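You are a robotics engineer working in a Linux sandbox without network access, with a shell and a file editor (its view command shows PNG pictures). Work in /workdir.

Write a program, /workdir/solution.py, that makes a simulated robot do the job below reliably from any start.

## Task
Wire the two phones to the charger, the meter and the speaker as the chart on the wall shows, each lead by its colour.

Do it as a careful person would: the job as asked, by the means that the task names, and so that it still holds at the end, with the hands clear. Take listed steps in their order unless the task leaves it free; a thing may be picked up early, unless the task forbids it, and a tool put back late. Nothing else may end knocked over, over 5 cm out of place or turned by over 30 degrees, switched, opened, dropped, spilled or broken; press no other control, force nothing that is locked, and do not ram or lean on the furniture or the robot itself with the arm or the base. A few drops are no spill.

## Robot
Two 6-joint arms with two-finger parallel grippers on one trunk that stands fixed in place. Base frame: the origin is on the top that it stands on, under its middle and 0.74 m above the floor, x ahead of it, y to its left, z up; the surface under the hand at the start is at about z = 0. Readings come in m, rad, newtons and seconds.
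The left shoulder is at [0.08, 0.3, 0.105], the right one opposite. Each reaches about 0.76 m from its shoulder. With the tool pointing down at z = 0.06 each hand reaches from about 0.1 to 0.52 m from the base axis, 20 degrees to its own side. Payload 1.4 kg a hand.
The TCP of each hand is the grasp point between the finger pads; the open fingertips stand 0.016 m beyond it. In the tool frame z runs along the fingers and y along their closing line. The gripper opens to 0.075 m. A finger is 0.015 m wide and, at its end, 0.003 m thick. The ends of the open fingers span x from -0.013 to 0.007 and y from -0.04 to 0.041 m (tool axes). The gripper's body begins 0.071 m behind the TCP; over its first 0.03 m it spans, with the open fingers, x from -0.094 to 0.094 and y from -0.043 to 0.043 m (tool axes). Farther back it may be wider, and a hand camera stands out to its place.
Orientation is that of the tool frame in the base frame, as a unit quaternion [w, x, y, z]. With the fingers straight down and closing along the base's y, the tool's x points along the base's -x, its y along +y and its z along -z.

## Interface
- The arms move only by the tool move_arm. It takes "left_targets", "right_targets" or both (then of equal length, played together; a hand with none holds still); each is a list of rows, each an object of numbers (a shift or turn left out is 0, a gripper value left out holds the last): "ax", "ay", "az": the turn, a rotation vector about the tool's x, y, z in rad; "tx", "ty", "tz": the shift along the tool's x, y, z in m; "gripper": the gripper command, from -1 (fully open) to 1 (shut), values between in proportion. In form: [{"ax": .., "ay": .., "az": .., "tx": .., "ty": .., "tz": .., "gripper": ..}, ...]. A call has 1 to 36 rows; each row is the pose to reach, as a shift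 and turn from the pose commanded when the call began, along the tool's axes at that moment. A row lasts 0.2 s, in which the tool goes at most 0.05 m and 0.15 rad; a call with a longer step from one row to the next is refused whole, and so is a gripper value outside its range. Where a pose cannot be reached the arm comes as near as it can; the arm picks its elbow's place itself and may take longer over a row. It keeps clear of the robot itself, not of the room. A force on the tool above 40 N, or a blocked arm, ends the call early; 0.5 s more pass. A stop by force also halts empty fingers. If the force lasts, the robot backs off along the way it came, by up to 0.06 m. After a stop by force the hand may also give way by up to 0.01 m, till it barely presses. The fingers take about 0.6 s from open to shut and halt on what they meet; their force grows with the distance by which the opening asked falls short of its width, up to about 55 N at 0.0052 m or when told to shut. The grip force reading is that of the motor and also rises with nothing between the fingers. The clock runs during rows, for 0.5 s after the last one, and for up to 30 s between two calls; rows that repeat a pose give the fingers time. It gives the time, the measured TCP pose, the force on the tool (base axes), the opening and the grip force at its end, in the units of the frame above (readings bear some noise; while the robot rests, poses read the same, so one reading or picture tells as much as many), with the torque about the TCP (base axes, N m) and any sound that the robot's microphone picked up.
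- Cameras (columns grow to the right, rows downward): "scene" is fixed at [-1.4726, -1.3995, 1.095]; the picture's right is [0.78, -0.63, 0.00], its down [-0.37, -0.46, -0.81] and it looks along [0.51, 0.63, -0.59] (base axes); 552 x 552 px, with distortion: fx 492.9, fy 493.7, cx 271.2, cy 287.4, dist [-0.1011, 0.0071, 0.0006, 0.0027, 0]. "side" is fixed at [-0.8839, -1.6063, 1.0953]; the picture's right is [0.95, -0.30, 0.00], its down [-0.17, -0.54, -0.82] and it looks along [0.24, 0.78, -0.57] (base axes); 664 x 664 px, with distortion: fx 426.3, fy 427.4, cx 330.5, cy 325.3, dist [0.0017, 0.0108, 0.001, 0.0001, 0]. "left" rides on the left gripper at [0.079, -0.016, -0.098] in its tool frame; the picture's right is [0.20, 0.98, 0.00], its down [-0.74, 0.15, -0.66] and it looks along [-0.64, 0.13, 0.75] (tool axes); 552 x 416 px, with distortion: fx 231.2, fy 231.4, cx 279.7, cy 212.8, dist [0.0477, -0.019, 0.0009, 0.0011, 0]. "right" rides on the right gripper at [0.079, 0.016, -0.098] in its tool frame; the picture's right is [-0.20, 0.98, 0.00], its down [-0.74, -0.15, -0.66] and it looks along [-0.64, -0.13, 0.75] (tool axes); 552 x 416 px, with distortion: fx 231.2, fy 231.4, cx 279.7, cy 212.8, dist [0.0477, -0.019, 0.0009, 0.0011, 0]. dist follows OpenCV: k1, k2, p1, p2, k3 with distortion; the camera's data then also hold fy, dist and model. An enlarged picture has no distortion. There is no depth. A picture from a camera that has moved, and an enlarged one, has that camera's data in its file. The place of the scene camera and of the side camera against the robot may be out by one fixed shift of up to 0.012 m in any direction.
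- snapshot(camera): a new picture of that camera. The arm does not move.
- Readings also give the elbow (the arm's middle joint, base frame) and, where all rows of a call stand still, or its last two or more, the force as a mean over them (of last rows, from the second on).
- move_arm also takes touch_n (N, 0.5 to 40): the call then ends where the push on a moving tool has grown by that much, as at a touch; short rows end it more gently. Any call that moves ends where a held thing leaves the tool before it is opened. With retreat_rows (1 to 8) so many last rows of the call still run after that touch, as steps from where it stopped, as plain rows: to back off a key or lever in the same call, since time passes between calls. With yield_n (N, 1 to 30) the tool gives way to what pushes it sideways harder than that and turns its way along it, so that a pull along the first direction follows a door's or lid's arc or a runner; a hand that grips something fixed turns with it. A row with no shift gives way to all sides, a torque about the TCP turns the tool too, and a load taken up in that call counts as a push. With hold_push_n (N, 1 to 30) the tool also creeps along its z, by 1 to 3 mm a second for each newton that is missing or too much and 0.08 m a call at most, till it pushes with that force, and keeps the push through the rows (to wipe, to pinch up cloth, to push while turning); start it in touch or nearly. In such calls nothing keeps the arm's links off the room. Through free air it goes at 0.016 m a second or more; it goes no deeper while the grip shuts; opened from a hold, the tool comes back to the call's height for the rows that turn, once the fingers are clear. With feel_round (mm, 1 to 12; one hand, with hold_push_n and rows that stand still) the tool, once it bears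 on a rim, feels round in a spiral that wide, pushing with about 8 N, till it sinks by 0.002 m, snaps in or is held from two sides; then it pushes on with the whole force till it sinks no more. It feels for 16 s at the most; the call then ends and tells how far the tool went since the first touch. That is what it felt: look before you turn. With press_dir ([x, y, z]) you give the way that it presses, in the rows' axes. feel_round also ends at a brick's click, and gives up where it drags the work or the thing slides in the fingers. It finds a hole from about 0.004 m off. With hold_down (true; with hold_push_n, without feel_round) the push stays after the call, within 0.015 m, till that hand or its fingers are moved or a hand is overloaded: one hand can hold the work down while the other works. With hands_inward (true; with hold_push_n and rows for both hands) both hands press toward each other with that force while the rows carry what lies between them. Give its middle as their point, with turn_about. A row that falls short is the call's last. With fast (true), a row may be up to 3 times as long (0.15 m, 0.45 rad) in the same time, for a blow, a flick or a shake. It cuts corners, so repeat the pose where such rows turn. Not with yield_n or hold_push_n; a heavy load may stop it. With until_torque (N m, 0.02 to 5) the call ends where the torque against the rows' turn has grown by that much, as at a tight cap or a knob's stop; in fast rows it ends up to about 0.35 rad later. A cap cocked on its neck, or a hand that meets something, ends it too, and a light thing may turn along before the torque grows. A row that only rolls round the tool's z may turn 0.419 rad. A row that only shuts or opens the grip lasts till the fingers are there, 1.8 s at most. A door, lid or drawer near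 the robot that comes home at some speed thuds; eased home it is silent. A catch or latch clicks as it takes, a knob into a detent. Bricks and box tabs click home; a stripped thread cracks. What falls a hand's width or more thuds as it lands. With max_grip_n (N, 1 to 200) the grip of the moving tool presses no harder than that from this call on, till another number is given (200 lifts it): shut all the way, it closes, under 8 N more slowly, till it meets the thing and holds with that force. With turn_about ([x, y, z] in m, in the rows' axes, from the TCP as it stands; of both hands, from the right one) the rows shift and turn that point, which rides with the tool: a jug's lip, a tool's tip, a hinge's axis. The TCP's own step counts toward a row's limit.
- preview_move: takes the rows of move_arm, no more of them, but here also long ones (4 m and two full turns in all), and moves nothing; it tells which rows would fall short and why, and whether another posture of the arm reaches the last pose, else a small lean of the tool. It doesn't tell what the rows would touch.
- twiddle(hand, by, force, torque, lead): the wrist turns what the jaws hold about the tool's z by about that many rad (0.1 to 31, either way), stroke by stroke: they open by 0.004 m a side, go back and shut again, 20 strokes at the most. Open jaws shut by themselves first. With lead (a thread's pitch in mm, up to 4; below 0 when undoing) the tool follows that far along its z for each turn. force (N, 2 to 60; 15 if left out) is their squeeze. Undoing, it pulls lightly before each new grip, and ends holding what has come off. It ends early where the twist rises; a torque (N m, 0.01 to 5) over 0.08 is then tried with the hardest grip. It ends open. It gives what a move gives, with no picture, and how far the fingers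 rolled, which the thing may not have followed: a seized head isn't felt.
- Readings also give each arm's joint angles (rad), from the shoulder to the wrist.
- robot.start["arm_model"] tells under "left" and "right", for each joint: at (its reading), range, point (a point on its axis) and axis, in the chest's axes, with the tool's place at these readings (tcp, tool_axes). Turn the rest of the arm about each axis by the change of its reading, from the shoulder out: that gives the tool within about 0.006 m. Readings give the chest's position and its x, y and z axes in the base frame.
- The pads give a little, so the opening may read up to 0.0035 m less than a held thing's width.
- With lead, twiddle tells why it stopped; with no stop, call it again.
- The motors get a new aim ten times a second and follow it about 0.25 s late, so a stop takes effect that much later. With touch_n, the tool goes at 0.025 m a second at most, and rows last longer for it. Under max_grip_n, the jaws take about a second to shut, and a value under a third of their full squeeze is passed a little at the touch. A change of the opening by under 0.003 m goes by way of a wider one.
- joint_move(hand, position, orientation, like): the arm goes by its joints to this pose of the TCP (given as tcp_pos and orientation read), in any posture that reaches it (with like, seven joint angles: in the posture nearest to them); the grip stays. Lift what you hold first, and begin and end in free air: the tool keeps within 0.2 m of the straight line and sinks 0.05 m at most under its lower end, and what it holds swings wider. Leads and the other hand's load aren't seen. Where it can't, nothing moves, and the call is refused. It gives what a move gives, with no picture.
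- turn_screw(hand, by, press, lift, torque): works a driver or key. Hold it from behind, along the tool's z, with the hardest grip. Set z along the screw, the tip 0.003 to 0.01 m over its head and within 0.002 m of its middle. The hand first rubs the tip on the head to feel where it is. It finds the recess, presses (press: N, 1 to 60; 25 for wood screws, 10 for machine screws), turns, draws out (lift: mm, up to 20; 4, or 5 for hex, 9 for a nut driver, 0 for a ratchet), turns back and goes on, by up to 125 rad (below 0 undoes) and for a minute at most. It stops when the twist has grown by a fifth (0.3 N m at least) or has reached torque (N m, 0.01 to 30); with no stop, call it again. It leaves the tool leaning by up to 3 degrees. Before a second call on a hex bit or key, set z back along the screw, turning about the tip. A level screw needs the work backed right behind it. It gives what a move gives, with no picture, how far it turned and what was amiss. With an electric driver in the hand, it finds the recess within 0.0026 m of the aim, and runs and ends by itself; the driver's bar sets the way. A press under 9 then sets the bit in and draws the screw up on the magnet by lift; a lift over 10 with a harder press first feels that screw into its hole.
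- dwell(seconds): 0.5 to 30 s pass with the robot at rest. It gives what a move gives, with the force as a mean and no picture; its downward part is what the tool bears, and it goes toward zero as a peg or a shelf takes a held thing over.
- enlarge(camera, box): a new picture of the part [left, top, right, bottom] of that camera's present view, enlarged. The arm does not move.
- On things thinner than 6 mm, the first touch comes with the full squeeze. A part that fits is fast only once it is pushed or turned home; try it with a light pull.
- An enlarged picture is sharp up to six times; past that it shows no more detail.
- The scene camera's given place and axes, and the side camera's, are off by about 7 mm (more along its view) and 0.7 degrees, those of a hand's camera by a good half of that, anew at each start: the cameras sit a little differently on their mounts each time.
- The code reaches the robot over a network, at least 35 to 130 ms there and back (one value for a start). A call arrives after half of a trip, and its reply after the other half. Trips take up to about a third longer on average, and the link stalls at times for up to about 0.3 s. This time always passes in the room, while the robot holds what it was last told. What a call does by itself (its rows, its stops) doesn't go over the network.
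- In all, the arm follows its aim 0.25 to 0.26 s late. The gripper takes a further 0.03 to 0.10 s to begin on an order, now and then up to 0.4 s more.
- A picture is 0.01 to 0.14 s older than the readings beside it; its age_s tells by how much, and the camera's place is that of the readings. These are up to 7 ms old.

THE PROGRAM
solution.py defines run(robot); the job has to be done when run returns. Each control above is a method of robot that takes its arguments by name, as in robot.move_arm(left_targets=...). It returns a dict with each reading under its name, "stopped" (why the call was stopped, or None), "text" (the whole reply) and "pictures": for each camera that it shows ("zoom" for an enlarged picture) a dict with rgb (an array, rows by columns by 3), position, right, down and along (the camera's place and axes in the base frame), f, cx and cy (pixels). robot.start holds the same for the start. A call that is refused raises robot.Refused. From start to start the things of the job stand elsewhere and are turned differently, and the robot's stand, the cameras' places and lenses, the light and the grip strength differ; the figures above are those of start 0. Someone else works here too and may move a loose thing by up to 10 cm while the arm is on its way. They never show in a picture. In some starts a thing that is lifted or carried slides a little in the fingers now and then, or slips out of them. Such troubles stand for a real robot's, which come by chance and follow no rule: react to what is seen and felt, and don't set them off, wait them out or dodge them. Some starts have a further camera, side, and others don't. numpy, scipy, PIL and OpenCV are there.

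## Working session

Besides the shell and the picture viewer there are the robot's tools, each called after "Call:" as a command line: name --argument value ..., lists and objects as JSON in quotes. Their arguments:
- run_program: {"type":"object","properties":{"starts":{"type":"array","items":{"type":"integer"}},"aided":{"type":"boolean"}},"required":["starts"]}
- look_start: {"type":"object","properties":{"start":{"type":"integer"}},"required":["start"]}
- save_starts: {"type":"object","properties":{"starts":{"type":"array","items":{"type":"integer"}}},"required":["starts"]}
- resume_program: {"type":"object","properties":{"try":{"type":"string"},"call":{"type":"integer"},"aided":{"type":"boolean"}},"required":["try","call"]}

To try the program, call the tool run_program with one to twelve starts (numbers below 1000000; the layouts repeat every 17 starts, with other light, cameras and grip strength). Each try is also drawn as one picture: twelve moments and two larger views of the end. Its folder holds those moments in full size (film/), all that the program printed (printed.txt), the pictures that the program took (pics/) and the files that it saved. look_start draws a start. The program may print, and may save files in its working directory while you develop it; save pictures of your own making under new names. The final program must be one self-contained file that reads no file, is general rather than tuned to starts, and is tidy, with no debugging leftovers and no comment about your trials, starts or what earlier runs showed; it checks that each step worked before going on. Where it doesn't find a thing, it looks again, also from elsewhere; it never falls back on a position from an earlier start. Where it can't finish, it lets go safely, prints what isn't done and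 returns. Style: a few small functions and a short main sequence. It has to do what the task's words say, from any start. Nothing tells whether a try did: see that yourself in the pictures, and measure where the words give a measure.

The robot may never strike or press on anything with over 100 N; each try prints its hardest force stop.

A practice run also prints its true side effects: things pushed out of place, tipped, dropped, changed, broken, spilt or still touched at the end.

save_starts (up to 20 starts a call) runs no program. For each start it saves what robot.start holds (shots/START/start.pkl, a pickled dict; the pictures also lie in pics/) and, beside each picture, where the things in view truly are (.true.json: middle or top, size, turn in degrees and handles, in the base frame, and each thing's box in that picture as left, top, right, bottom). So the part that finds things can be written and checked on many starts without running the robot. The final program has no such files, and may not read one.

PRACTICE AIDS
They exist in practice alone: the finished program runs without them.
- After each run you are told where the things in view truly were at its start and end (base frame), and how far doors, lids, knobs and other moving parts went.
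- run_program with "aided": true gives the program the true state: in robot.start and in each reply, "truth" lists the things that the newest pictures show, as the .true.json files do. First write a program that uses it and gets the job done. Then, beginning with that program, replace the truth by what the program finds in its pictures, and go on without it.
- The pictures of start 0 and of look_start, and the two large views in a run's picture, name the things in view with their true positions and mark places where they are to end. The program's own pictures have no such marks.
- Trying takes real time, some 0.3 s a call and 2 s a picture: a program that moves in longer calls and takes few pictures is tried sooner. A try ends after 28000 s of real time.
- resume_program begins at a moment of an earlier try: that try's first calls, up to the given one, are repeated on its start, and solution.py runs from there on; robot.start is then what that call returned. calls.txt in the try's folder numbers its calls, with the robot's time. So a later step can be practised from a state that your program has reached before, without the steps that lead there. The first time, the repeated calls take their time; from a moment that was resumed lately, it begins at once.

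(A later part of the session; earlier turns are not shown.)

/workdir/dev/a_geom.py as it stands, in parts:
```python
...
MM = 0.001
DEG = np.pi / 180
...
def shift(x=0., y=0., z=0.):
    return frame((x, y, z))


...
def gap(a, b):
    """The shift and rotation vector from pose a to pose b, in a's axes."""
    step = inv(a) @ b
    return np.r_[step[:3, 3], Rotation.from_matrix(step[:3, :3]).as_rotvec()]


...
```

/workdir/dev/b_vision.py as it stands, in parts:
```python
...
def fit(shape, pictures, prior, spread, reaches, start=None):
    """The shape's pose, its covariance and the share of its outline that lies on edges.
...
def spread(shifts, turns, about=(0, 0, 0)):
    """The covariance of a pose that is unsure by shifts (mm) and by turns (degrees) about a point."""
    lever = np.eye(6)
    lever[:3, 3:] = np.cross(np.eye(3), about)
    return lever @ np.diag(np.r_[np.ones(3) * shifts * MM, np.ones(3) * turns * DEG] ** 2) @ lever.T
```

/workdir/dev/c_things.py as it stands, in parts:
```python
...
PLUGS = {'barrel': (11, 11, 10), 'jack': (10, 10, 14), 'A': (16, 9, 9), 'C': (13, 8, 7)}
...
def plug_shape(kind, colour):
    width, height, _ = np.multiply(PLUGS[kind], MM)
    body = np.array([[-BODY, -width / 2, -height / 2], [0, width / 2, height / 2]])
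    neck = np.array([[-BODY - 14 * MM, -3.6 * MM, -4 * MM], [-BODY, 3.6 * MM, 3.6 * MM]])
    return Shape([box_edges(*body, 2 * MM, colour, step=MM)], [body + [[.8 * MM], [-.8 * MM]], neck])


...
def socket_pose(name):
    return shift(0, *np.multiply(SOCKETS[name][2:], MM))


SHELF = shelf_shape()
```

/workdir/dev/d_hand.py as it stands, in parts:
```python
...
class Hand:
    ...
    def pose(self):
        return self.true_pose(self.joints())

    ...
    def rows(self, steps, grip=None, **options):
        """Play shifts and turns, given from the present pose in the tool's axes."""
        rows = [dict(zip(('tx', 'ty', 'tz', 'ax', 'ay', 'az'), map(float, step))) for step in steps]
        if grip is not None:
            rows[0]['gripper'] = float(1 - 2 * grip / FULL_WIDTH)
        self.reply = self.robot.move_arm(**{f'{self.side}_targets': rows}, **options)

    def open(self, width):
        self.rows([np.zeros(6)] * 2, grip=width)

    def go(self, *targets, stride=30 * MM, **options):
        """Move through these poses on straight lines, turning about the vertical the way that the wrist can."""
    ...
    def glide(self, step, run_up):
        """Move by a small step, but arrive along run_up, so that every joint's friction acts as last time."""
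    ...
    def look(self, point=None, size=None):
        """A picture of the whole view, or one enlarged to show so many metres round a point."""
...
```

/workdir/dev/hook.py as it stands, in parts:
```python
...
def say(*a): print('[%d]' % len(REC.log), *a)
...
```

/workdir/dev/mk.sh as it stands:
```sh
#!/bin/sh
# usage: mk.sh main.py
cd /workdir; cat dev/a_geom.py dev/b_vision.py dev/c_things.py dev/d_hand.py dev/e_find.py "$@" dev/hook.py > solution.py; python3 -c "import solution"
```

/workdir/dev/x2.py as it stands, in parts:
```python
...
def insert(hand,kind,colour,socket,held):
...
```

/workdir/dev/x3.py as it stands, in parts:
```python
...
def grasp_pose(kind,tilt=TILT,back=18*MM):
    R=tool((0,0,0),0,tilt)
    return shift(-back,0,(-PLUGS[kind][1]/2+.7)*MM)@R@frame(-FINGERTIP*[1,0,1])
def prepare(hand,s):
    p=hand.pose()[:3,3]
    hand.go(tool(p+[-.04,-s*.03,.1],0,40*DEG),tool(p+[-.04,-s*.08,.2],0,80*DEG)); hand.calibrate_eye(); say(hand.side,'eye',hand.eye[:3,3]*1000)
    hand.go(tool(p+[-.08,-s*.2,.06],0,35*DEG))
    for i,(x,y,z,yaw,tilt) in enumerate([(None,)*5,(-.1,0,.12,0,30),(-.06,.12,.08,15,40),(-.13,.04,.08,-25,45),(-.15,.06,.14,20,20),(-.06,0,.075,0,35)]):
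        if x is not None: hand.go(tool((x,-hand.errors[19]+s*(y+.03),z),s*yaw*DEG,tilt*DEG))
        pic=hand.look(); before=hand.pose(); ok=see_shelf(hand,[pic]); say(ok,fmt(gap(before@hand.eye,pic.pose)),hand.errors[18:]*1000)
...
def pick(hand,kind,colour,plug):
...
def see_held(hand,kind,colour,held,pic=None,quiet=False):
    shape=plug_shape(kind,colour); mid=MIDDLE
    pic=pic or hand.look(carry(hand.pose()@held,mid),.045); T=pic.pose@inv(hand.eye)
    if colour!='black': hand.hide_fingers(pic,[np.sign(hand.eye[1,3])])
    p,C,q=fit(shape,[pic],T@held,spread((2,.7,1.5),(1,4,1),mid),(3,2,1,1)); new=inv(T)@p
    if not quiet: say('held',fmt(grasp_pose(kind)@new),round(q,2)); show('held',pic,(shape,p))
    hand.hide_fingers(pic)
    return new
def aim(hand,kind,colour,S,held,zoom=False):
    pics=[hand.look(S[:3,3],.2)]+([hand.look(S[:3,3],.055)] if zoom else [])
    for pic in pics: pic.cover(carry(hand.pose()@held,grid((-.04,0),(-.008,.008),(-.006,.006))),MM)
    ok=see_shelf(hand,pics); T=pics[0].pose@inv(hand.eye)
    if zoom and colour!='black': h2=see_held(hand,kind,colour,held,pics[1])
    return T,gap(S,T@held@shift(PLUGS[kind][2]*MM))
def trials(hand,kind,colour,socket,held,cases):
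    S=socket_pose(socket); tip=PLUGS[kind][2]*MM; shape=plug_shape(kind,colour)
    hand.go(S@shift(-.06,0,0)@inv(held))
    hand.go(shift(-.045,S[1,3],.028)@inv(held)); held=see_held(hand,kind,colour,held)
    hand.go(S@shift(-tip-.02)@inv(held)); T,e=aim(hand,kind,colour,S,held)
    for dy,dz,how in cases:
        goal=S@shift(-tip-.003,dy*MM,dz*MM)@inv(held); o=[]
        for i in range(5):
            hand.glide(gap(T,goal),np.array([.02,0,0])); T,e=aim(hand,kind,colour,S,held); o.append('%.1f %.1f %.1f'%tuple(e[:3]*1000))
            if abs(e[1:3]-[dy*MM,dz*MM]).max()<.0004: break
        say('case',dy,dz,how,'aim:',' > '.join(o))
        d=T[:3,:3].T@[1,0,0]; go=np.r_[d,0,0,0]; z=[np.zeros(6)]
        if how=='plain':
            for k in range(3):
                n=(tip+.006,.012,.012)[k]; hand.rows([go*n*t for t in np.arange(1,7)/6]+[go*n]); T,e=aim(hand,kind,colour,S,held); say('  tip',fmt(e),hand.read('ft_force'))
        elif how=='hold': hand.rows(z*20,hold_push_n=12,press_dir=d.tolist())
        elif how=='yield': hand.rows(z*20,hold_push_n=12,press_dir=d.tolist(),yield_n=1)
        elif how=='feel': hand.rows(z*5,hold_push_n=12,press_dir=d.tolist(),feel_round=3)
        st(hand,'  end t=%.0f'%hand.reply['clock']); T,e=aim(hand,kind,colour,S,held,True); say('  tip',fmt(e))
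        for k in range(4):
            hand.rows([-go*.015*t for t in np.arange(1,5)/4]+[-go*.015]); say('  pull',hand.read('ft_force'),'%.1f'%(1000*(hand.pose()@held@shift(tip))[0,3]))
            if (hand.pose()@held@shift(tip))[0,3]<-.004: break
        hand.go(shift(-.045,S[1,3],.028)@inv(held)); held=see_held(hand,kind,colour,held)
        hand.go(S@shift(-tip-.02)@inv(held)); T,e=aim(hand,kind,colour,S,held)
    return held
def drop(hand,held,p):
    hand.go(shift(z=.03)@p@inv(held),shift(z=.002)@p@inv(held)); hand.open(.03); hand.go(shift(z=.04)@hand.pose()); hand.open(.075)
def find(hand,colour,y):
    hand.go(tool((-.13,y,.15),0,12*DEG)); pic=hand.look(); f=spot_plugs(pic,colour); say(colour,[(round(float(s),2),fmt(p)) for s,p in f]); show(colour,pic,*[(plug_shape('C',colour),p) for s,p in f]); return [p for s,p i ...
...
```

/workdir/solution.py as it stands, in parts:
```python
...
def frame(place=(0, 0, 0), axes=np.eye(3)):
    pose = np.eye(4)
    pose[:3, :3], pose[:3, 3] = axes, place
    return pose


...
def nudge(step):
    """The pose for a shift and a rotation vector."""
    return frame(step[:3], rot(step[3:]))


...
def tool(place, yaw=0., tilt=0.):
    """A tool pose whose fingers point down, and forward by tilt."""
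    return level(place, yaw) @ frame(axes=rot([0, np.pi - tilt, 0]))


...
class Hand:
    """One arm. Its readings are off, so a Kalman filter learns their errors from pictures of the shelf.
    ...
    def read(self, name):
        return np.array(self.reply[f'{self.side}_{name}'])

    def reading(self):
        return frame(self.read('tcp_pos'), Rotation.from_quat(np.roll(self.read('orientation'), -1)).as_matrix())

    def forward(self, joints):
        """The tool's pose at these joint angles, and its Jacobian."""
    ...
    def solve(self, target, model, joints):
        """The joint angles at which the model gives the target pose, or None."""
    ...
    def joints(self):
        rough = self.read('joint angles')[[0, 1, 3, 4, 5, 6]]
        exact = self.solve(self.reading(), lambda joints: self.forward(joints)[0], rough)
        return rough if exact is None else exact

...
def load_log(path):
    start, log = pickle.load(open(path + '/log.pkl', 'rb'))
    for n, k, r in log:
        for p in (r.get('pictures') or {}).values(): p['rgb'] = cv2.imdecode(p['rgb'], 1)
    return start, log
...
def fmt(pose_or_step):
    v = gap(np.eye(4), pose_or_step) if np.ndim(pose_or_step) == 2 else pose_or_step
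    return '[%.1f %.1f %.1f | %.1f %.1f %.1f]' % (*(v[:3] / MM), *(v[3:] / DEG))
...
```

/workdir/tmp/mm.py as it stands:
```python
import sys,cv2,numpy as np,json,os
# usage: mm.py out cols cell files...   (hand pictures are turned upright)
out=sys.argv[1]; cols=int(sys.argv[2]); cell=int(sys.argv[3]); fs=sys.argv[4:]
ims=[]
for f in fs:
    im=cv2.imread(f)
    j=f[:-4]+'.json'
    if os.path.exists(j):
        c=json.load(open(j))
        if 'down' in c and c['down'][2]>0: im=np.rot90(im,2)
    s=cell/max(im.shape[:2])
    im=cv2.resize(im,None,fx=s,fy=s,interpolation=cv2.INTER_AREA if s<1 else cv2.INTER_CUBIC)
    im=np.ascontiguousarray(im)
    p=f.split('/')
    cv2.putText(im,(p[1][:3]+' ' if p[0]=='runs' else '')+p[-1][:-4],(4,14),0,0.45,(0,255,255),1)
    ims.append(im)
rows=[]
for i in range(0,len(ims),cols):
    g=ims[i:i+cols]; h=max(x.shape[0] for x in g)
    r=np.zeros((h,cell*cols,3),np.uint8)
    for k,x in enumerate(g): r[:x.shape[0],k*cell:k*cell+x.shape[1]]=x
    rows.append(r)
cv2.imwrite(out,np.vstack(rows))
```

```bash
cd /workdir
cat > tmp/cmd.py <<'EOF'
import sys; sys.path.insert(0,'.')
from solution import *
st,log=load_log(sys.argv[1]); side='left'
class Rb: start=st
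H=Hand(Rb,side); cmd=H.reading(); print(fmt(cmd)); cmd=frame([.4,.3,.12],tool((0,0,0))[:3,:3]) if len(sys.argv)<3 else cmd
print([k for n,_,r in log for k in r if 'heard' in k or 'sound' in k][:2],[r.get('heard') for n,_,r in log if 'heard' in r['text']])
for i,(n,k,r) in enumerate(log[:110]):
    if n!='move_arm' or side+'_targets' not in k: continue
    H.reply=r; row=k[side+'_targets'][-1]; cmd=cmd@nudge([row[a] for a in('tx','ty','tz','ax','ay','az')])
    q=H.joints(); qc=H.solve(cmd,lambda j:H.forward(j)[0],q); J=H.forward(q)[1]; tau=J.T@np.r_[H.read('ft_force'),H.read('ft_torque')]
    print(i+1,len(k[side+'_targets']),np.round((qc-q)*1000).astype(int),np.round((cmd-H.reading())[:3,3]*1000,1),'tau',-tau,np.round(q,2) if i%10==0 else '')
    if 'hold_push_n' in k: break
EOF
python3 tmp/cmd.py runs/011_start0
```

```text
[395.7 296.9 106.2 | -0.0 -178.4 0.4]
['heard', 'heard'] ['snap', 'pop', 'snap', 'pop', 'snap', 'pop', 'snap', 'pop']
2 14 [ -6 -12 -14 -19   0 -26] [-0.3  3.3 13.1] tau [ 0.1  -0.09  0.35  0.29 -0.02 -0.04] 
4 8 [  3  -7 -30  20  19  -7] [ 2.   1.1 11.4] tau [ 0.16 -0.16 -0.21 -0.06 -0.07  0.05] 
6 5 [ -6  -9 -28  18  11 -14] [ 4.3  2.7 11.5] tau [-0.21 -0.11 -0.29 -0.22  0.08  0.02] 
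8 6 [-13 -29 -15   6  10 -21] [ 5.4  5.3 15.2] tau [-0.02  0.04  0.57  0.43  0.03 -0.08] 
10 8 [ -9 -28  -7   4   4 -26] [ 4.3  3.1 11.7] tau [-0.01  0.15  0.45  0.26 -0.    0.01] 
12 12 [ -6 -12 -26  13  15  -4] [ 4.4  2.4 10.6] tau [-0.02 -0.01 -0.19 -0.18  0.04  0.02] 
14 6 [ -4 -13 -17   7  16 -19] [ 5.2  2.4 11.1] tau [-0.45  0.14  0.12  0.02  0.15 -0.02] 
16 5 [ -4  -4 -46  27  16  -1] [ 4.7  1.8 12.6] tau [-0.28 -0.33 -0.99 -0.73  0.11  0.04] 
18 5 [ -4 -10 -26  19  20  -5] [ 4.9  2.5 10.5] tau [-0.12  0.14  0.08 -0.02  0.1   0.  ] 
20 5 [ -8 -24  -7   1  24 -13] [ 6.6  3.2 12.4] tau [-0.15 -0.02  0.6   0.5   0.08 -0.1 ] 
22 2 [ -8 -26  -5   2  24 -18] [ 6.2  3.9 12.6] tau [ 0.29 -0.13 -0.11 -0.01 -0.06 -0.01] 
23 2 [-10 -17  -4   1  20 -16] [5.8 4.3 8.8] tau [-0.18 -0.04  0.04  0.04  0.06  0.  ] 
24 4 [-11 -16  -5   5  17 -15] [5.6 4.4 8.3] tau [-0.1   0.76  0.31 -0.07 -0.09  0.02] 
25 2 [-11 -18  -3   3  16 -17] [5.5 4.7 8.3] tau [ 0.18  0.19  0.1   0.   -0.11 -0.  ] 
26 4 [ -8 -29 -13  11  15 -13] [ 5.4  2.2 15. ] tau [ 0.03 -0.31 -0.48 -0.21  0.01  0.03] 
28 5 [-10 -28 -15  10  12 -19] [ 6.2  3.3 15. ] tau [ 0.19 -0.01  0.34  0.29 -0.01 -0.05] 
29 2 [ -7 -21 -18   7  15 -20] [ 6.9  2.2 13.7] tau [-0.22 -0.16 -0.19 -0.1   0.09 -0.  ] 
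31 2 [ -5 -12 -26  17  15 -20] [ 6.   1.8 12.5] tau [ 0.11 -0.12 -0.39 -0.24 -0.04  0.03] [0.67 0.29 1.88 0.43 1.97 0.55]
33 8 [ -8 -20 -20   8  11 -25] [ 7.1  2.7 14.6] tau [ 0.13 -0.22 -0.4  -0.23 -0.06  0.04] 
35 8 [ -9 -17 -22  14  10 -24] [ 6.4  3.4 13.6] tau [-0.16  0.19 -0.22 -0.24 -0.01  0.01] 
37 8 [-11 -15 -24   9   9 -29] [ 7.8  3.  13.8] tau [ 0.01 -0.1  -0.31 -0.21 -0.01 -0.01] 
39 8 [ -8 -18 -21   7  12 -21] [ 7.3  2.6 14.2] tau [ 0.07 -0.1  -0.49 -0.36 -0.04  0.02] 
41 8 [-12 -17 -23  15   3 -23] [ 6.5  3.2 13.7] tau [-0.18  0.02 -0.08 -0.07  0.07 -0.04] [0.65 0.34 1.81 0.44 1.97 0.54]
43 7 [-16  -8 -26 -11  16 -20] [13.5  3.  14. ] tau [-0.44  0.79 -0.11 -0.39  0.01  0.  ] 
45 7 [-25   3 -26 -57  23 -21] [23.9  2.9 13.1] tau [-0.62  0.59 -1.37 -1.38  0.11  0.07] 
47 7 [-30  15 -28 -96  38 -16] [33.5  2.3 12.2] tau [-1.45  1.77 -0.58 -1.31  0.33  0.02] 
51 5 [-19 -10  -7 -60  27 -15] [19.2  2.8 13.1] tau [-0.66  1.69  0.79 -0.11  0.11 -0.02] [0.62 0.4  1.71 0.53 1.93 0.5 ]
52 5 [ -8 -25 -10   3  16 -16] [ 6.1  4.1 14.3] tau [-0.04  0.11  0.27  0.17  0.04 -0.01] 
53 5 [ -7 -29 -13  21   9 -18] [ 2.9  4.1 14.9] tau [ 0.17 -0.14  0.17  0.22 -0.06 -0.04] 
54 3 [ -5 -26 -17  12  17 -12] [ 5.8  2.  15.1] tau [-0.07  0.07  0.3   0.19  0.03  0.  ] 
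56 2 [-10 -18 -18  11  10 -21] [ 5.9  3.5 12.4] tau [ 0.07 -0.05 -0.    0.03 -0.04 -0.01] 
58 8 [ -8 -18 -20  10  14 -19] [ 6.8  3.  13.8] tau [ 0.36 -0.74 -1.23 -0.66 -0.11  0.05] 
60 8 [ -7 -15 -18   3  13 -25] [ 6.9  2.1 12.5] tau [-0.09 -0.3  -0.51 -0.28  0.02  0.04] 
62 8 [-13 -14 -26  12   6 -24] [ 8.2  3.2 13.7] tau [ 0.05  0.11 -0.05 -0.1  -0.01 -0.02] 
64 8 [ -9 -12 -28  13  12 -19] [ 8.   2.1 13.8] tau [ 0.23  0.27  0.13 -0.01 -0.11 -0.01] 
66 8 [-12 -15 -26  15   2 -23] [ 7.1  3.  13.6] tau [-0.18 -0.13  0.04  0.09  0.1  -0.04] 
68 20 [  31 -121  159 -167  103   39] [-1.4  2.7 16.6] tau [-1.89  2.29 -1.01 -1.96  0.47  0.05] 
```

```bash
cd /workdir && python3 - <<'EOF'
s=open('dev/x3.py').read()
a=s.index("def trials"); b=s.index("def drop"); c=s.index("def run")
head=s[:a]; mid=s[b:c]
open('dev/x4.py','w').write(head+mid+'''
KP=np.array([80,80,80,10,10,10.])
def styles(hand):
    S=socket_pose('white phone USB'); base=S@shift(-.012)@grasp_pose('C'); hand.go(base); hand.open(.012)
    rng=np.random.default_rng(0)
    for name,ts,slack,run in (('quick',(1,1,.7,.45,.25,.1,0,0),.025,.02),('slow',(.5,1,1,1,.85,.7,.55,.42,.3,.2,.12,.06,.02,0,0),.025,.02),
        ('slowwide',(.5,1,1,1,.85,.7,.55,.42,.3,.2,.12,.06,.02,0,0),.05,.02),
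        ('dither',(.6,.6,-.5,-.5,.4,.4,-.3,-.3,.22,.22,-.15,-.15,.1,.1,-.05,-.05,0,0),.03,.01),('direct',(0,0),0,.02)):
        v=hand.joints(); rows=[]; o=[]
        for i in range(8):
            d=np.r_[0,rng.uniform(-1,1,2)]*MM
            end=hand.solve(frame(d)@base,hand.true_pose,v); start=hand.solve(frame(d-[run,0,0])@base,hand.true_pose,v)
            way=np.copysign(np.maximum(np.abs(end-start),slack),end-start); origin=hand.forward(v)[0]
            hand.rows([gap(origin,hand.forward(end-t*way)[0]) for t in ts]); v=end
            pic=hand.look(S[:3,3],.2); pose=hand.pose(); sh,_,q=fit(SHELF,[pic],np.eye(4),spread(4,1),(5,3,2,1,1))
            tip=inv(grasp_pose('C'))@shift(.007)
            o.append(np.r_[(pose@tip)[:3,3]-d,(inv(sh)@pose@tip)[:3,3]-d]*1000)
        o=np.array(o); say(name,'read sd',o[:,:3].std(0),'true sd',o[:,3:].std(0),'mean',o.mean(0)); print((o-o.mean(0)).T)
    hand.open(.075)
def trials(hand,kind,colour,socket,held,cases):
    S=socket_pose(socket); tip=PLUGS[kind][2]*MM; shape=plug_shape(kind,colour)
    hand.go(S@shift(-.06,0,0)@inv(held))
    hand.go(shift(-.045,S[1,3],.028)@inv(held)); held=see_held(hand,kind,colour,held)
    hand.go(S@shift(-tip-.02)@inv(held)); T,e=aim(hand,kind,colour,S,held)
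    for dy,dz in cases:
        goal=S@shift(-tip-.002,dy*MM,dz*MM)@inv(held); o=[]
        for i in range(3):
            hand.glide(gap(T,goal),np.array([.02,0,0])); T,e=aim(hand,kind,colour,S,held); o.append('%.1f %.1f %.1f'%tuple(e[:3]*1000))
            if abs(e[1:3]-[dy*MM,dz*MM]).max()<.0007: break
        say('case',dy,dz,'aim:',' > '.join(o))
        v=q0=hand.joints(); P0=hand.pose(); x0=e[0]; snap=False
        def command(x,F,n=4):
            nonlocal v
            q=hand.solve(shift(x-x0)@P0,hand.true_pose,q0); pose,J=hand.forward(q); r=pose[:3,:3]@held[:3,3]
            f=np.array([F,0,0]); q=q+J.T@np.r_[f,np.cross(r,f)]/KP; origin=hand.forward(v)[0]
            hand.rows([gap(origin,hand.forward(v+t*(q-v))[0]) for t in np.r_[np.arange(1,n+1)/n,1]]); v=q
        x=.002
        for F in (0,1.5,3,5,7,9,11,13,16,19):
            command(x,F); snap=hand.reply.get('heard'); T,e=aim(hand,kind,colour,S,held); say('  F',F,fmt(e),hand.read('ft_force'),snap or '')
            if snap or hand.reply['stopped'] or (F>=3 and e[0]<.0015): break
            x=min(tip,max(e[0],0)+.002)
        command(e[0],0); T,e=aim(hand,kind,colour,S,held,True); say('  relaxed',fmt(e),hand.read('ft_force'))
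        for F in (-4,-8,-12,-16):
            command(e[0]-.006,F if snap else 0)
            if hand.reply.get('heard') or not snap: break
        command(-.015,0); say('  out at',F)
        hand.go(shift(-.045,S[1,3],.028)@inv(held)); held=see_held(hand,kind,colour,held)
        hand.go(S@shift(-tip-.02)@inv(held)); T,e=aim(hand,kind,colour,S,held)
    return held
def run(robot):
    L,R=Hand(robot,'left'),Hand(robot,'right')
    R.go(tool((-.14,-.45,.14),0,20*DEG))
    prepare(L,1); styles(L)
    cases=[(0,0),(0,0),(1,0)]
    p=max(find(L,'black',.2),key=lambda p:p[1,3])
    drop(L,trials(L,'jack','black','speaker AUX',pick(L,'jack','black',p),cases),p)
    p=max(find(L,'orange',.08),key=lambda p:p[1,3])
    drop(L,trials(L,'A','orange','charger 1',pick(L,'A','orange',p),cases),p)
''')
EOF
dev/mk.sh dev/x4.py
```

```text
(no output)
```

Call:
run_program --starts '[0]'

```text
start 0: the program ran to its end; ended at 363 s after 331 calls; force stops 0; side effects: none; picture: runs/012_start0/film.png
truly, at the start (base frame, m): black lead middle [0.278, 0.228, 0.002]; black plug middle [0.386, 0.232, 0.005], turned -102.0 degrees; black plug middle [0.374, 0.179, 0.005], turned -102.0 degrees; orange lead middle [0.263, 0.038, 0.002]; orange plug middle [0.35, 0.099, 0.005], turned -70.0 degrees; red lead middle [0.308, -0.079, 0.003]; red plug middle [0.413, -0.07, 0.006], turned -72.0 degrees; purple lead middle [0.187, -0.07, 0.002]; blue lead middle [0.271, -0.258, 0.002]; blue plug middle [0.375, -0.25, 0.004], turned -101.0 degrees; blue plug middle [0.367, -0.303, 0.005], turned -101.0 degrees; pink phone middle [0.531, -0.263, 0.038], turned -90.0 degrees; test speaker middle [0.499, 0.175, 0.066], turned -90.0 degrees; red swivel cap middle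 [0.308, -0.38, 0.007], turned -90.0 degrees; charge meter middle [0.494, -0.166, 0.052], turned -90.0 degrees; guide disc middle [0.46, -0.435, 0.009], turned -90.0 degrees
truly, at the end (base frame, m): black lead middle [0.301, 0.182, 0.002]; black plug middle [0.391, 0.233, 0.005], turned -86.0 degrees; black plug middle [0.416, 0.171, 0.005], turned -77.0 degrees; orange lead middle [0.281, 0.018, 0.002]; orange plug middle [0.348, 0.098, 0.005], turned -66.0 degrees; orange plug middle [0.399, 0.024, 0.004], turned -71.0 degrees; red lead middle [0.308, -0.079, 0.003]; red plug middle [0.395, -0.017, 0.006], turned -72.0 degrees; red plug middle [0.413, -0.07, 0.006], turned -72.0 degrees; purple lead middle [0.187, -0.07, 0.002]; blue lead middle [0.271, -0.258, 0.002]; blue plug middle [0.375, -0.25, 0.004], turned -101.0 degrees; blue plug middle [0.367, -0.303, 0.005], turned -101.0 degrees; red swivel cap middle [0.308, -0.38, 0.007], turned -90.0 degrees; yellow swivel cap middle [0.26, -0.38, 0.007], turned -90.0 degrees; purple swivel cap middle [0.308, -0.428, 0.007], turned -90.0 degrees
0.62
[227] orange [(1.0, '[-85.8 52.4 5.0 | 0.0 0.0 20.0]'), (1.0, '[-103.8 102.4 5.0 | 0.0 0.0 20.0]')]
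[229] plug [-102.7 104.0 3.4 | 0.0 0.2 20.0] [1.6 1.1 -1.1 | 0.1 0.2 -0.0] 1.0
[231] plug [-103.4 102.3 4.3 | -0.0 -0.2 19.9] [-1.3 -1.4 0.9 | -0.1 -0.4 -0.1] 1.0
[234] miss [0.6 0.1 0.8 | -0.1 0.3 -0.1]
[235] shut [-124.8 94.2 18.1 | 0.0 -0.2 19.9] F [-0.4 -0.1  1.6] w 15.0 None
[237] held [1.4 0.6 -1.0 | -0.2 -0.0 -0.4] 0.8
[240] held [1.6 0.8 -1.0 | 0.1 -0.6 0.1] 0.98
[244] case 0 0 aim: -3.2 -0.2 0.2
[246]   F 0 [0.8 -0.1 0.3 | 0.2 0.3 -0.2] [-1.7 -0.2 -0.2] 
[248]   F 1.5 [2.1 -0.3 0.3 | 0.4 0.7 -0.4] [-2.7  1.9  0.1] 
[250]   F 3 [2.8 -0.3 0.3 | 0.5 0.8 -0.5] [-3.8  0.4  1.1] 
[252]   F 5 [4.3 -0.1 0.4 | 0.4 0.7 -0.5] [-6.1  0.2 -0.4] 
[254]   F 7 [5.2 -0.1 0.4 | 0.7 0.5 -0.6] [-7.9  0.5 -0.4] 
[256]   F 9 [6.8 -0.1 0.4 | 0.5 0.6 -0.6] [-7.5 -0.4 -1.8] 
  ![257] heard: snap
[258]   F 11 [10.2 0.0 0.3 | 0.4 0.1 -0.2] [-10.9   1.5   0. ] snap
[261] held [1.4 0.9 -0.9 | 0.2 -0.6 0.3] 1.0
[261]   relaxed [10.1 0.0 0.3 | 0.5 0.5 -0.3] [-0.9 -0.5  0.4]
  ![264] heard: pop
[265]   out at -12
[267] held [1.6 0.9 -1.0 | 0.3 -0.6 0.3] 1.0
[273] case 0 0 aim: -1.9 1.6 2.0 > -1.2 -0.2 -0.2
[275]   F 0 [0.3 -1.1 0.4 | -0.2 0.1 -0.4] [-1.3  1.1  0.2] 
[277]   F 1.5 [0.9 -0.7 0.4 | -0.1 0.5 -0.5] [-2.4 -1.   1. ] 
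[279]   F 3 [2.2 -0.2 0.4 | -0.0 0.2 -0.5] [-3.2 -0.7 -0.1] 
[281]   F 5 [4.0 -0.1 0.4 | 0.1 -0.1 -0.4] [-5.2  1.1 -0.8] 
[283]   F 7 [5.3 -0.1 0.4 | 0.2 -0.1 -0.5] [-7.2  0.2  0.8] 
[285]   F 9 [5.9 -0.1 0.4 | 0.3 0.1 -0.5] [-8.6  0.4  0. ] 
  ![286] heard: snap
[287]   F 11 [10.1 0.1 0.4 | 0.1 -0.4 -0.0] [-10.3   0.5  -0.2] snap
[290] held [1.5 0.9 -0.9 | 0.3 -0.6 0.3] 1.0
[290]   relaxed [10.1 0.1 0.4 | 0.1 -0.3 -0.1] [-0.1 -1.2  0.5]
  ![293] heard: pop
[294]   out at -12
[296] held [1.7 0.9 -1.0 | 0.3 -0.6 0.3] 1.0
[304] case 1 0 aim: -0.4 1.8 0.7 > -1.9 0.7 0.7 > -2.2 1.4 -0.5
[306]   F 0 [0.5 0.8 0.4 | -0.4 0.1 -0.0] [-1.2  0.2 -0.9] 
[308]   F 1.5 [1.6 0.6 0.4 | -0.2 0.3 -0.0] [-2.7  0.9 -0.2] 
[310]   F 3 [3.4 0.3 0.4 | 0.0 0.1 -0.2] [-3.  -0.1  1. ] 
[312]   F 5 [4.6 0.2 0.4 | -0.1 -0.1 -0.2] [-7.   0.7  0.5] 
[314]   F 7 [5.3 0.1 0.4 | 0.0 -0.1 -0.3] [-7.6  0.7 -0.7] 
  ![315] heard: snap
[316]   F 9 [8.8 0.2 0.4 | -0.1 -0.3 -0.1] [-7.8  0.3 -1.7] snap
[319] held [1.5 0.9 -0.9 | 0.4 -0.6 0.3] 1.0
[319]   relaxed [9.6 0.2 0.5 | 0.1 -0.2 -0.1] [ 0.2 -1.3  0.9]
  ![322] heard: pop
[323]   out at -12
[325] held [1.6 0.9 -1.0 | 0.4 -0.6 0.3] 1.0
```

```bash
cd /workdir; cut -c1-200 runs/012_start0/printed.txt | sed -n '8,100p'
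```

```text
[33] quick read sd [0.5  0.39 0.62] true sd [0.54 0.5  0.62] mean [-5.64 68.47 39.64 -5.16 67.87 39.86]
[[ 0.79 -0.62 -0.21 -0.12  0.47  0.3   0.17 -0.78]
 [-0.08 -0.57  0.05 -0.11  0.32 -0.08 -0.33  0.82]
 [ 0.97  0.07 -0.22  0.54 -1.15 -0.29  0.46 -0.38]
 [ 0.74 -0.59 -0.26 -0.2   0.66  0.39  0.12 -0.86]
 [-0.28 -0.43  0.03 -0.27  0.64 -0.14 -0.53  0.98]
 [ 0.94  0.08 -0.25  0.51 -1.09 -0.17  0.56 -0.59]]
[49] slow read sd [0.46 0.25 0.48] true sd [0.49 0.25 0.48] mean [-4.21 69.29 36.59 -3.72 68.67 36.83]
[[-0.24 -0.32 -0.81  0.2   0.67  0.1   0.6  -0.21]
 [-0.42  0.1  -0.38  0.28  0.08  0.03  0.31 -0.  ]
 [ 0.28 -0.32  0.13 -0.31 -0.59 -0.38  0.18  1.  ]
 [-0.24 -0.26 -0.68 -0.01  0.75 -0.12  0.83 -0.26]
 [-0.37  0.08 -0.29  0.02  0.45 -0.12  0.27 -0.04]
 [ 0.21 -0.18  0.03 -0.36 -0.44 -0.54  0.23  1.05]]
[65] slowwide read sd [0.47 0.42 0.4 ] true sd [0.51 0.61 0.4 ] mean [-4.97 69.35 35.82 -4.34 68.9  36.1 ]
[[-0.33  0.37  0.07  0.1  -0.74 -0.52  0.78  0.27]
 [ 0.37  0.89 -0.36 -0.22 -0.25  0.16 -0.46 -0.13]
 [-0.11  0.04  0.45  0.39  0.01  0.06 -0.94  0.1 ]
 [-0.5   0.52  0.01  0.22 -0.8  -0.42  0.81  0.16]
 [ 0.12  1.49 -0.52 -0.18 -0.2   0.12 -0.57 -0.27]
 [-0.09  0.04  0.37  0.3   0.22  0.19 -0.98 -0.05]]
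[81] dither read sd [0.36 0.32 0.27] true sd [0.57 0.45 0.32] mean [-3.93 70.84 35.2  -3.14 70.82 35.43]
[[ 0.1   0.2  -0.82  0.19 -0.15 -0.15  0.23  0.41]
 [-0.35 -0.52  0.56  0.13 -0.18  0.11  0.05  0.21]
 [ 0.45  0.18  0.05 -0.35 -0.38 -0.19  0.18  0.05]
 [ 0.02  0.19 -1.24  0.82 -0.09 -0.1  -0.15  0.56]
 [-0.37 -0.81  0.05  0.68  0.14 -0.25  0.03  0.52]
 [ 0.4   0.15 -0.03 -0.46 -0.33 -0.26  0.5   0.03]]
[97] direct read sd [0.33 0.3  0.53] true sd [0.28 0.34 0.52] mean [-5.64 70.24 35.67 -4.65 70.56 35.64]
[[ 0.59  0.29  0.31 -0.21 -0.21 -0.41 -0.09 -0.29]
 [-0.11  0.19 -0.18  0.03  0.41  0.09  0.22 -0.64]
 [-0.26 -0.6   0.84 -0.47 -0.53  0.43 -0.05  0.63]
 [ 0.57  0.17  0.23 -0.14 -0.14 -0.24 -0.16 -0.29]
 [ 0.13  0.48  0.15 -0.18  0.19  0.1  -0.12 -0.75]
 [-0.25 -0.45  0.82 -0.53 -0.55  0.42 -0.1   0.65]]
[100] black [(0.83, '[-81.2 181.7 5.0 | 0.0 0.0 -10.0]'), (0.72, '[-63.2 231.7 5.0 | 0.0 0.0 -10.0]')]
[102] plug [-65.0 232.5 -1.6 | 5.0 0.2 -12.0] [-2.0 0.4 -6.6 | 4.9 0.7 -2.0] 0.84
[104] plug [-63.1 232.3 0.1 | 8.3 -0.0 -9.6] [1.9 0.4 1.7 | 3.3 0.2 2.4] 0.65
[107] miss [1.9 0.4 1.5 | 0.3 0.0 0.1]
[108] shut [-84.0 235.4 15.4 | 0.2 -0.5 -9.3] F [-0.7  0.   0.7] w 8.8 None
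[110] held [-0.8 1.0 -1.9 | -0.1 5.4 -0.1] 0.73
[113] held [-0.9 2.1 0.0 | -0.1 6.7 -0.1] 0.67
[121] case 0 0 aim: -3.2 0.1 2.0 > -0.9 -0.8 1.3 > -3.5 0.4 -2.2
[123]   F 0 [3.5 0.6 -1.0 | 0.3 -0.0 0.3] [-0.5  0.4 -0.3] 
[125]   F 1.5 [7.8 1.3 -0.2 | 0.3 -0.0 0.1] [-1.5  0.  -0.8] 
[127]   F 3 [9.1 1.2 -0.2 | 0.3 0.4 -0.2] [-3.1  0.5  0.8] 
[129]   F 5 [11.8 1.3 0.0 | 0.6 0.2 -0.1] [-5.  -0.3 -0.5] 
[131]   F 7 [12.1 1.4 0.0 | 0.6 0.3 -0.1] [-8.   0.2  0.9] 
[133]   F 9 [12.6 1.5 0.0 | 0.7 0.5 -0.0] [-8.7  0.5  1.6] 
[135]   F 11 [13.1 1.5 0.1 | 0.6 0.4 0.0] [-11.2   0.3   1.6] 
[137]   F 13 [13.4 1.4 0.1 | 0.6 0.2 -0.1] [-13.5   1.3   0.4] 
[139]   F 16 [13.7 1.4 0.2 | 0.6 0.2 -0.1] [-14.4  -0.9  -0.8] 
[141]   F 19 [14.4 1.4 0.2 | 0.7 -0.0 -0.0] [-17.4   0.    0.6] 
[144]   relaxed [14.4 1.3 0.2 | 0.5 0.3 -0.0] [-1.   0.   0.3]
[146]   out at -4
[148] held [-1.6 2.5 -1.8 | 0.1 8.0 0.1] 0.56
[154] case 0 0 aim: -1.8 0.3 1.8 > -2.5 0.1 -0.6
[156]   F 0 [2.1 -0.9 0.2 | 0.1 -0.2 0.2] [-0.5 -0.4  0.6] 
[158]   F 1.5 [4.2 -0.8 0.7 | -0.2 -0.4 -0.2] [-2.8  0.2  0.4] 
[160]   F 3 [4.8 -0.8 0.8 | 0.0 -0.1 -0.4] [-4.2  0.   1.1] 
[162]   F 5 [4.9 -0.9 0.6 | 0.2 0.1 -0.6] [-7.9  0.8  0.7] 
[164]   F 7 [5.2 -0.6 0.4 | 0.3 0.1 -0.4] [-10.    0.9   0.5] 
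[166]   F 9 [5.2 -0.5 0.4 | 0.5 0.2 -0.3] [-9.9 -0.2  1.3] 
[168]   F 11 [5.3 -0.6 0.4 | 0.5 0.1 -0.4] [-12.4  -0.2   1.4] 
[170]   F 13 [5.3 -0.6 0.3 | 0.5 0.1 -0.4] [-14.    1.8   0.6] 
[172]   F 16 [5.4 -0.6 0.3 | 0.5 0.1 -0.5] [-18.7   0.4   1.2] 
[174]   F 19 [5.4 -0.7 0.3 | 0.5 0.1 -0.6] [-21.7   0.2   0.5] 
[177]   relaxed [4.5 -0.6 -1.0 | 0.0 0.3 -0.3] [-0.1 -1.3 -0.2]
[179]   out at -4
[181] held [-0.8 2.5 0.8 | 0.1 3.7 0.3] 0.59
[189] case 1 0 aim: -2.9 2.1 -1.2 > -1.4 -0.3 0.3 > -2.4 1.5 -0.1
[191]   F 0 [3.8 1.0 -0.1 | -0.3 -0.0 0.1] [ 1.2 -0.5 -0.5] 
[193]   F 1.5 [8.2 2.1 1.2 | 0.0 -0.5 0.0] [-3.2 -0.6 -0.7] 
[195]   F 3 [11.3 2.1 1.2 | 0.2 -0.3 0.0] [-3.  -0.3  0.3] 
[197]   F 5 [12.7 2.1 1.2 | 0.2 -0.1 0.0] [-6.6  1.3  1.2] 
[199]   F 7 [13.5 2.1 1.2 | 0.4 0.0 -0.0] [-8.9  0.3  1. ] 
[201]   F 9 [13.9 2.1 1.2 | 0.2 0.1 -0.1] [-9.2 -0.4  0.4] 
[203]   F 11 [14.6 2.1 1.2 | 0.2 -0.1 -0.2] [-10.5   0.3   0.9] 
[205]   F 13 [14.8 2.1 1.3 | 0.1 -0.1 -0.1] [-12.5   0.3  -0.4] 
[207]   F 16 [17.1 2.1 1.6 | -0.2 -0.6 -0.1] [-13.1   1.2  -1.7] 
  ![208] heard: snap
[209]   F 19 [18.6 2.1 1.7 | 0.1 -0.9 0.1] [-17.3   0.9  -2.3] snap
[212]   relaxed [18.5 2.0 1.6 | 0.4 -0.3 0.4] [-3.1  2.  -0.7]
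  ![216] heard: pop
[217]   out at -16
[219] held [-1.5 2.8 -1.6 | 0.2 6.7 0.4] 0.62
[227] orange [(1.0, '[-85.8 52.4 5.0 | 0.0 0.0 20.0]'), (1.0, '[-103.8 102.4 5.0 | 0.0 0.0 20.0]')]
[229] plug [-102.7 104.0 3.4 | 0.0 0.2 20.0] [1.6 1.1 -1.1 | 0.1 0.2 -0.0] 1.0
[231] plug [-103.4 102.3 4.3 | -0.0 -0.2 19.9] [-1.3 -1.4 0.9 | -0.1 -0.4 -0.1] 1.0
[234] miss [0.6 0.1 0.8 | -0.1 0.3 -0.1]
[235] shut [-124.8 94.2 18.1 | 0.0 -0.2 19.9] F [-0.4 -0.1  1.6] w 15.0 None
[237] held [1.4 0.6 -1.0 | -0.2 -0.0 -0.4] 0.8
[240] held [1.6 0.8 -1.0 | 0.1 -0.6 0.1] 0.98
```

```bash
cd /workdir
cd runs/012_start0 && python3 ../../tmp/mm.py ../../tmp/m0.png 2 690 d102_plug.jpg d104_plug.jpg d113_held.jpg d240_held.jpg
```

```text
(no output)
```

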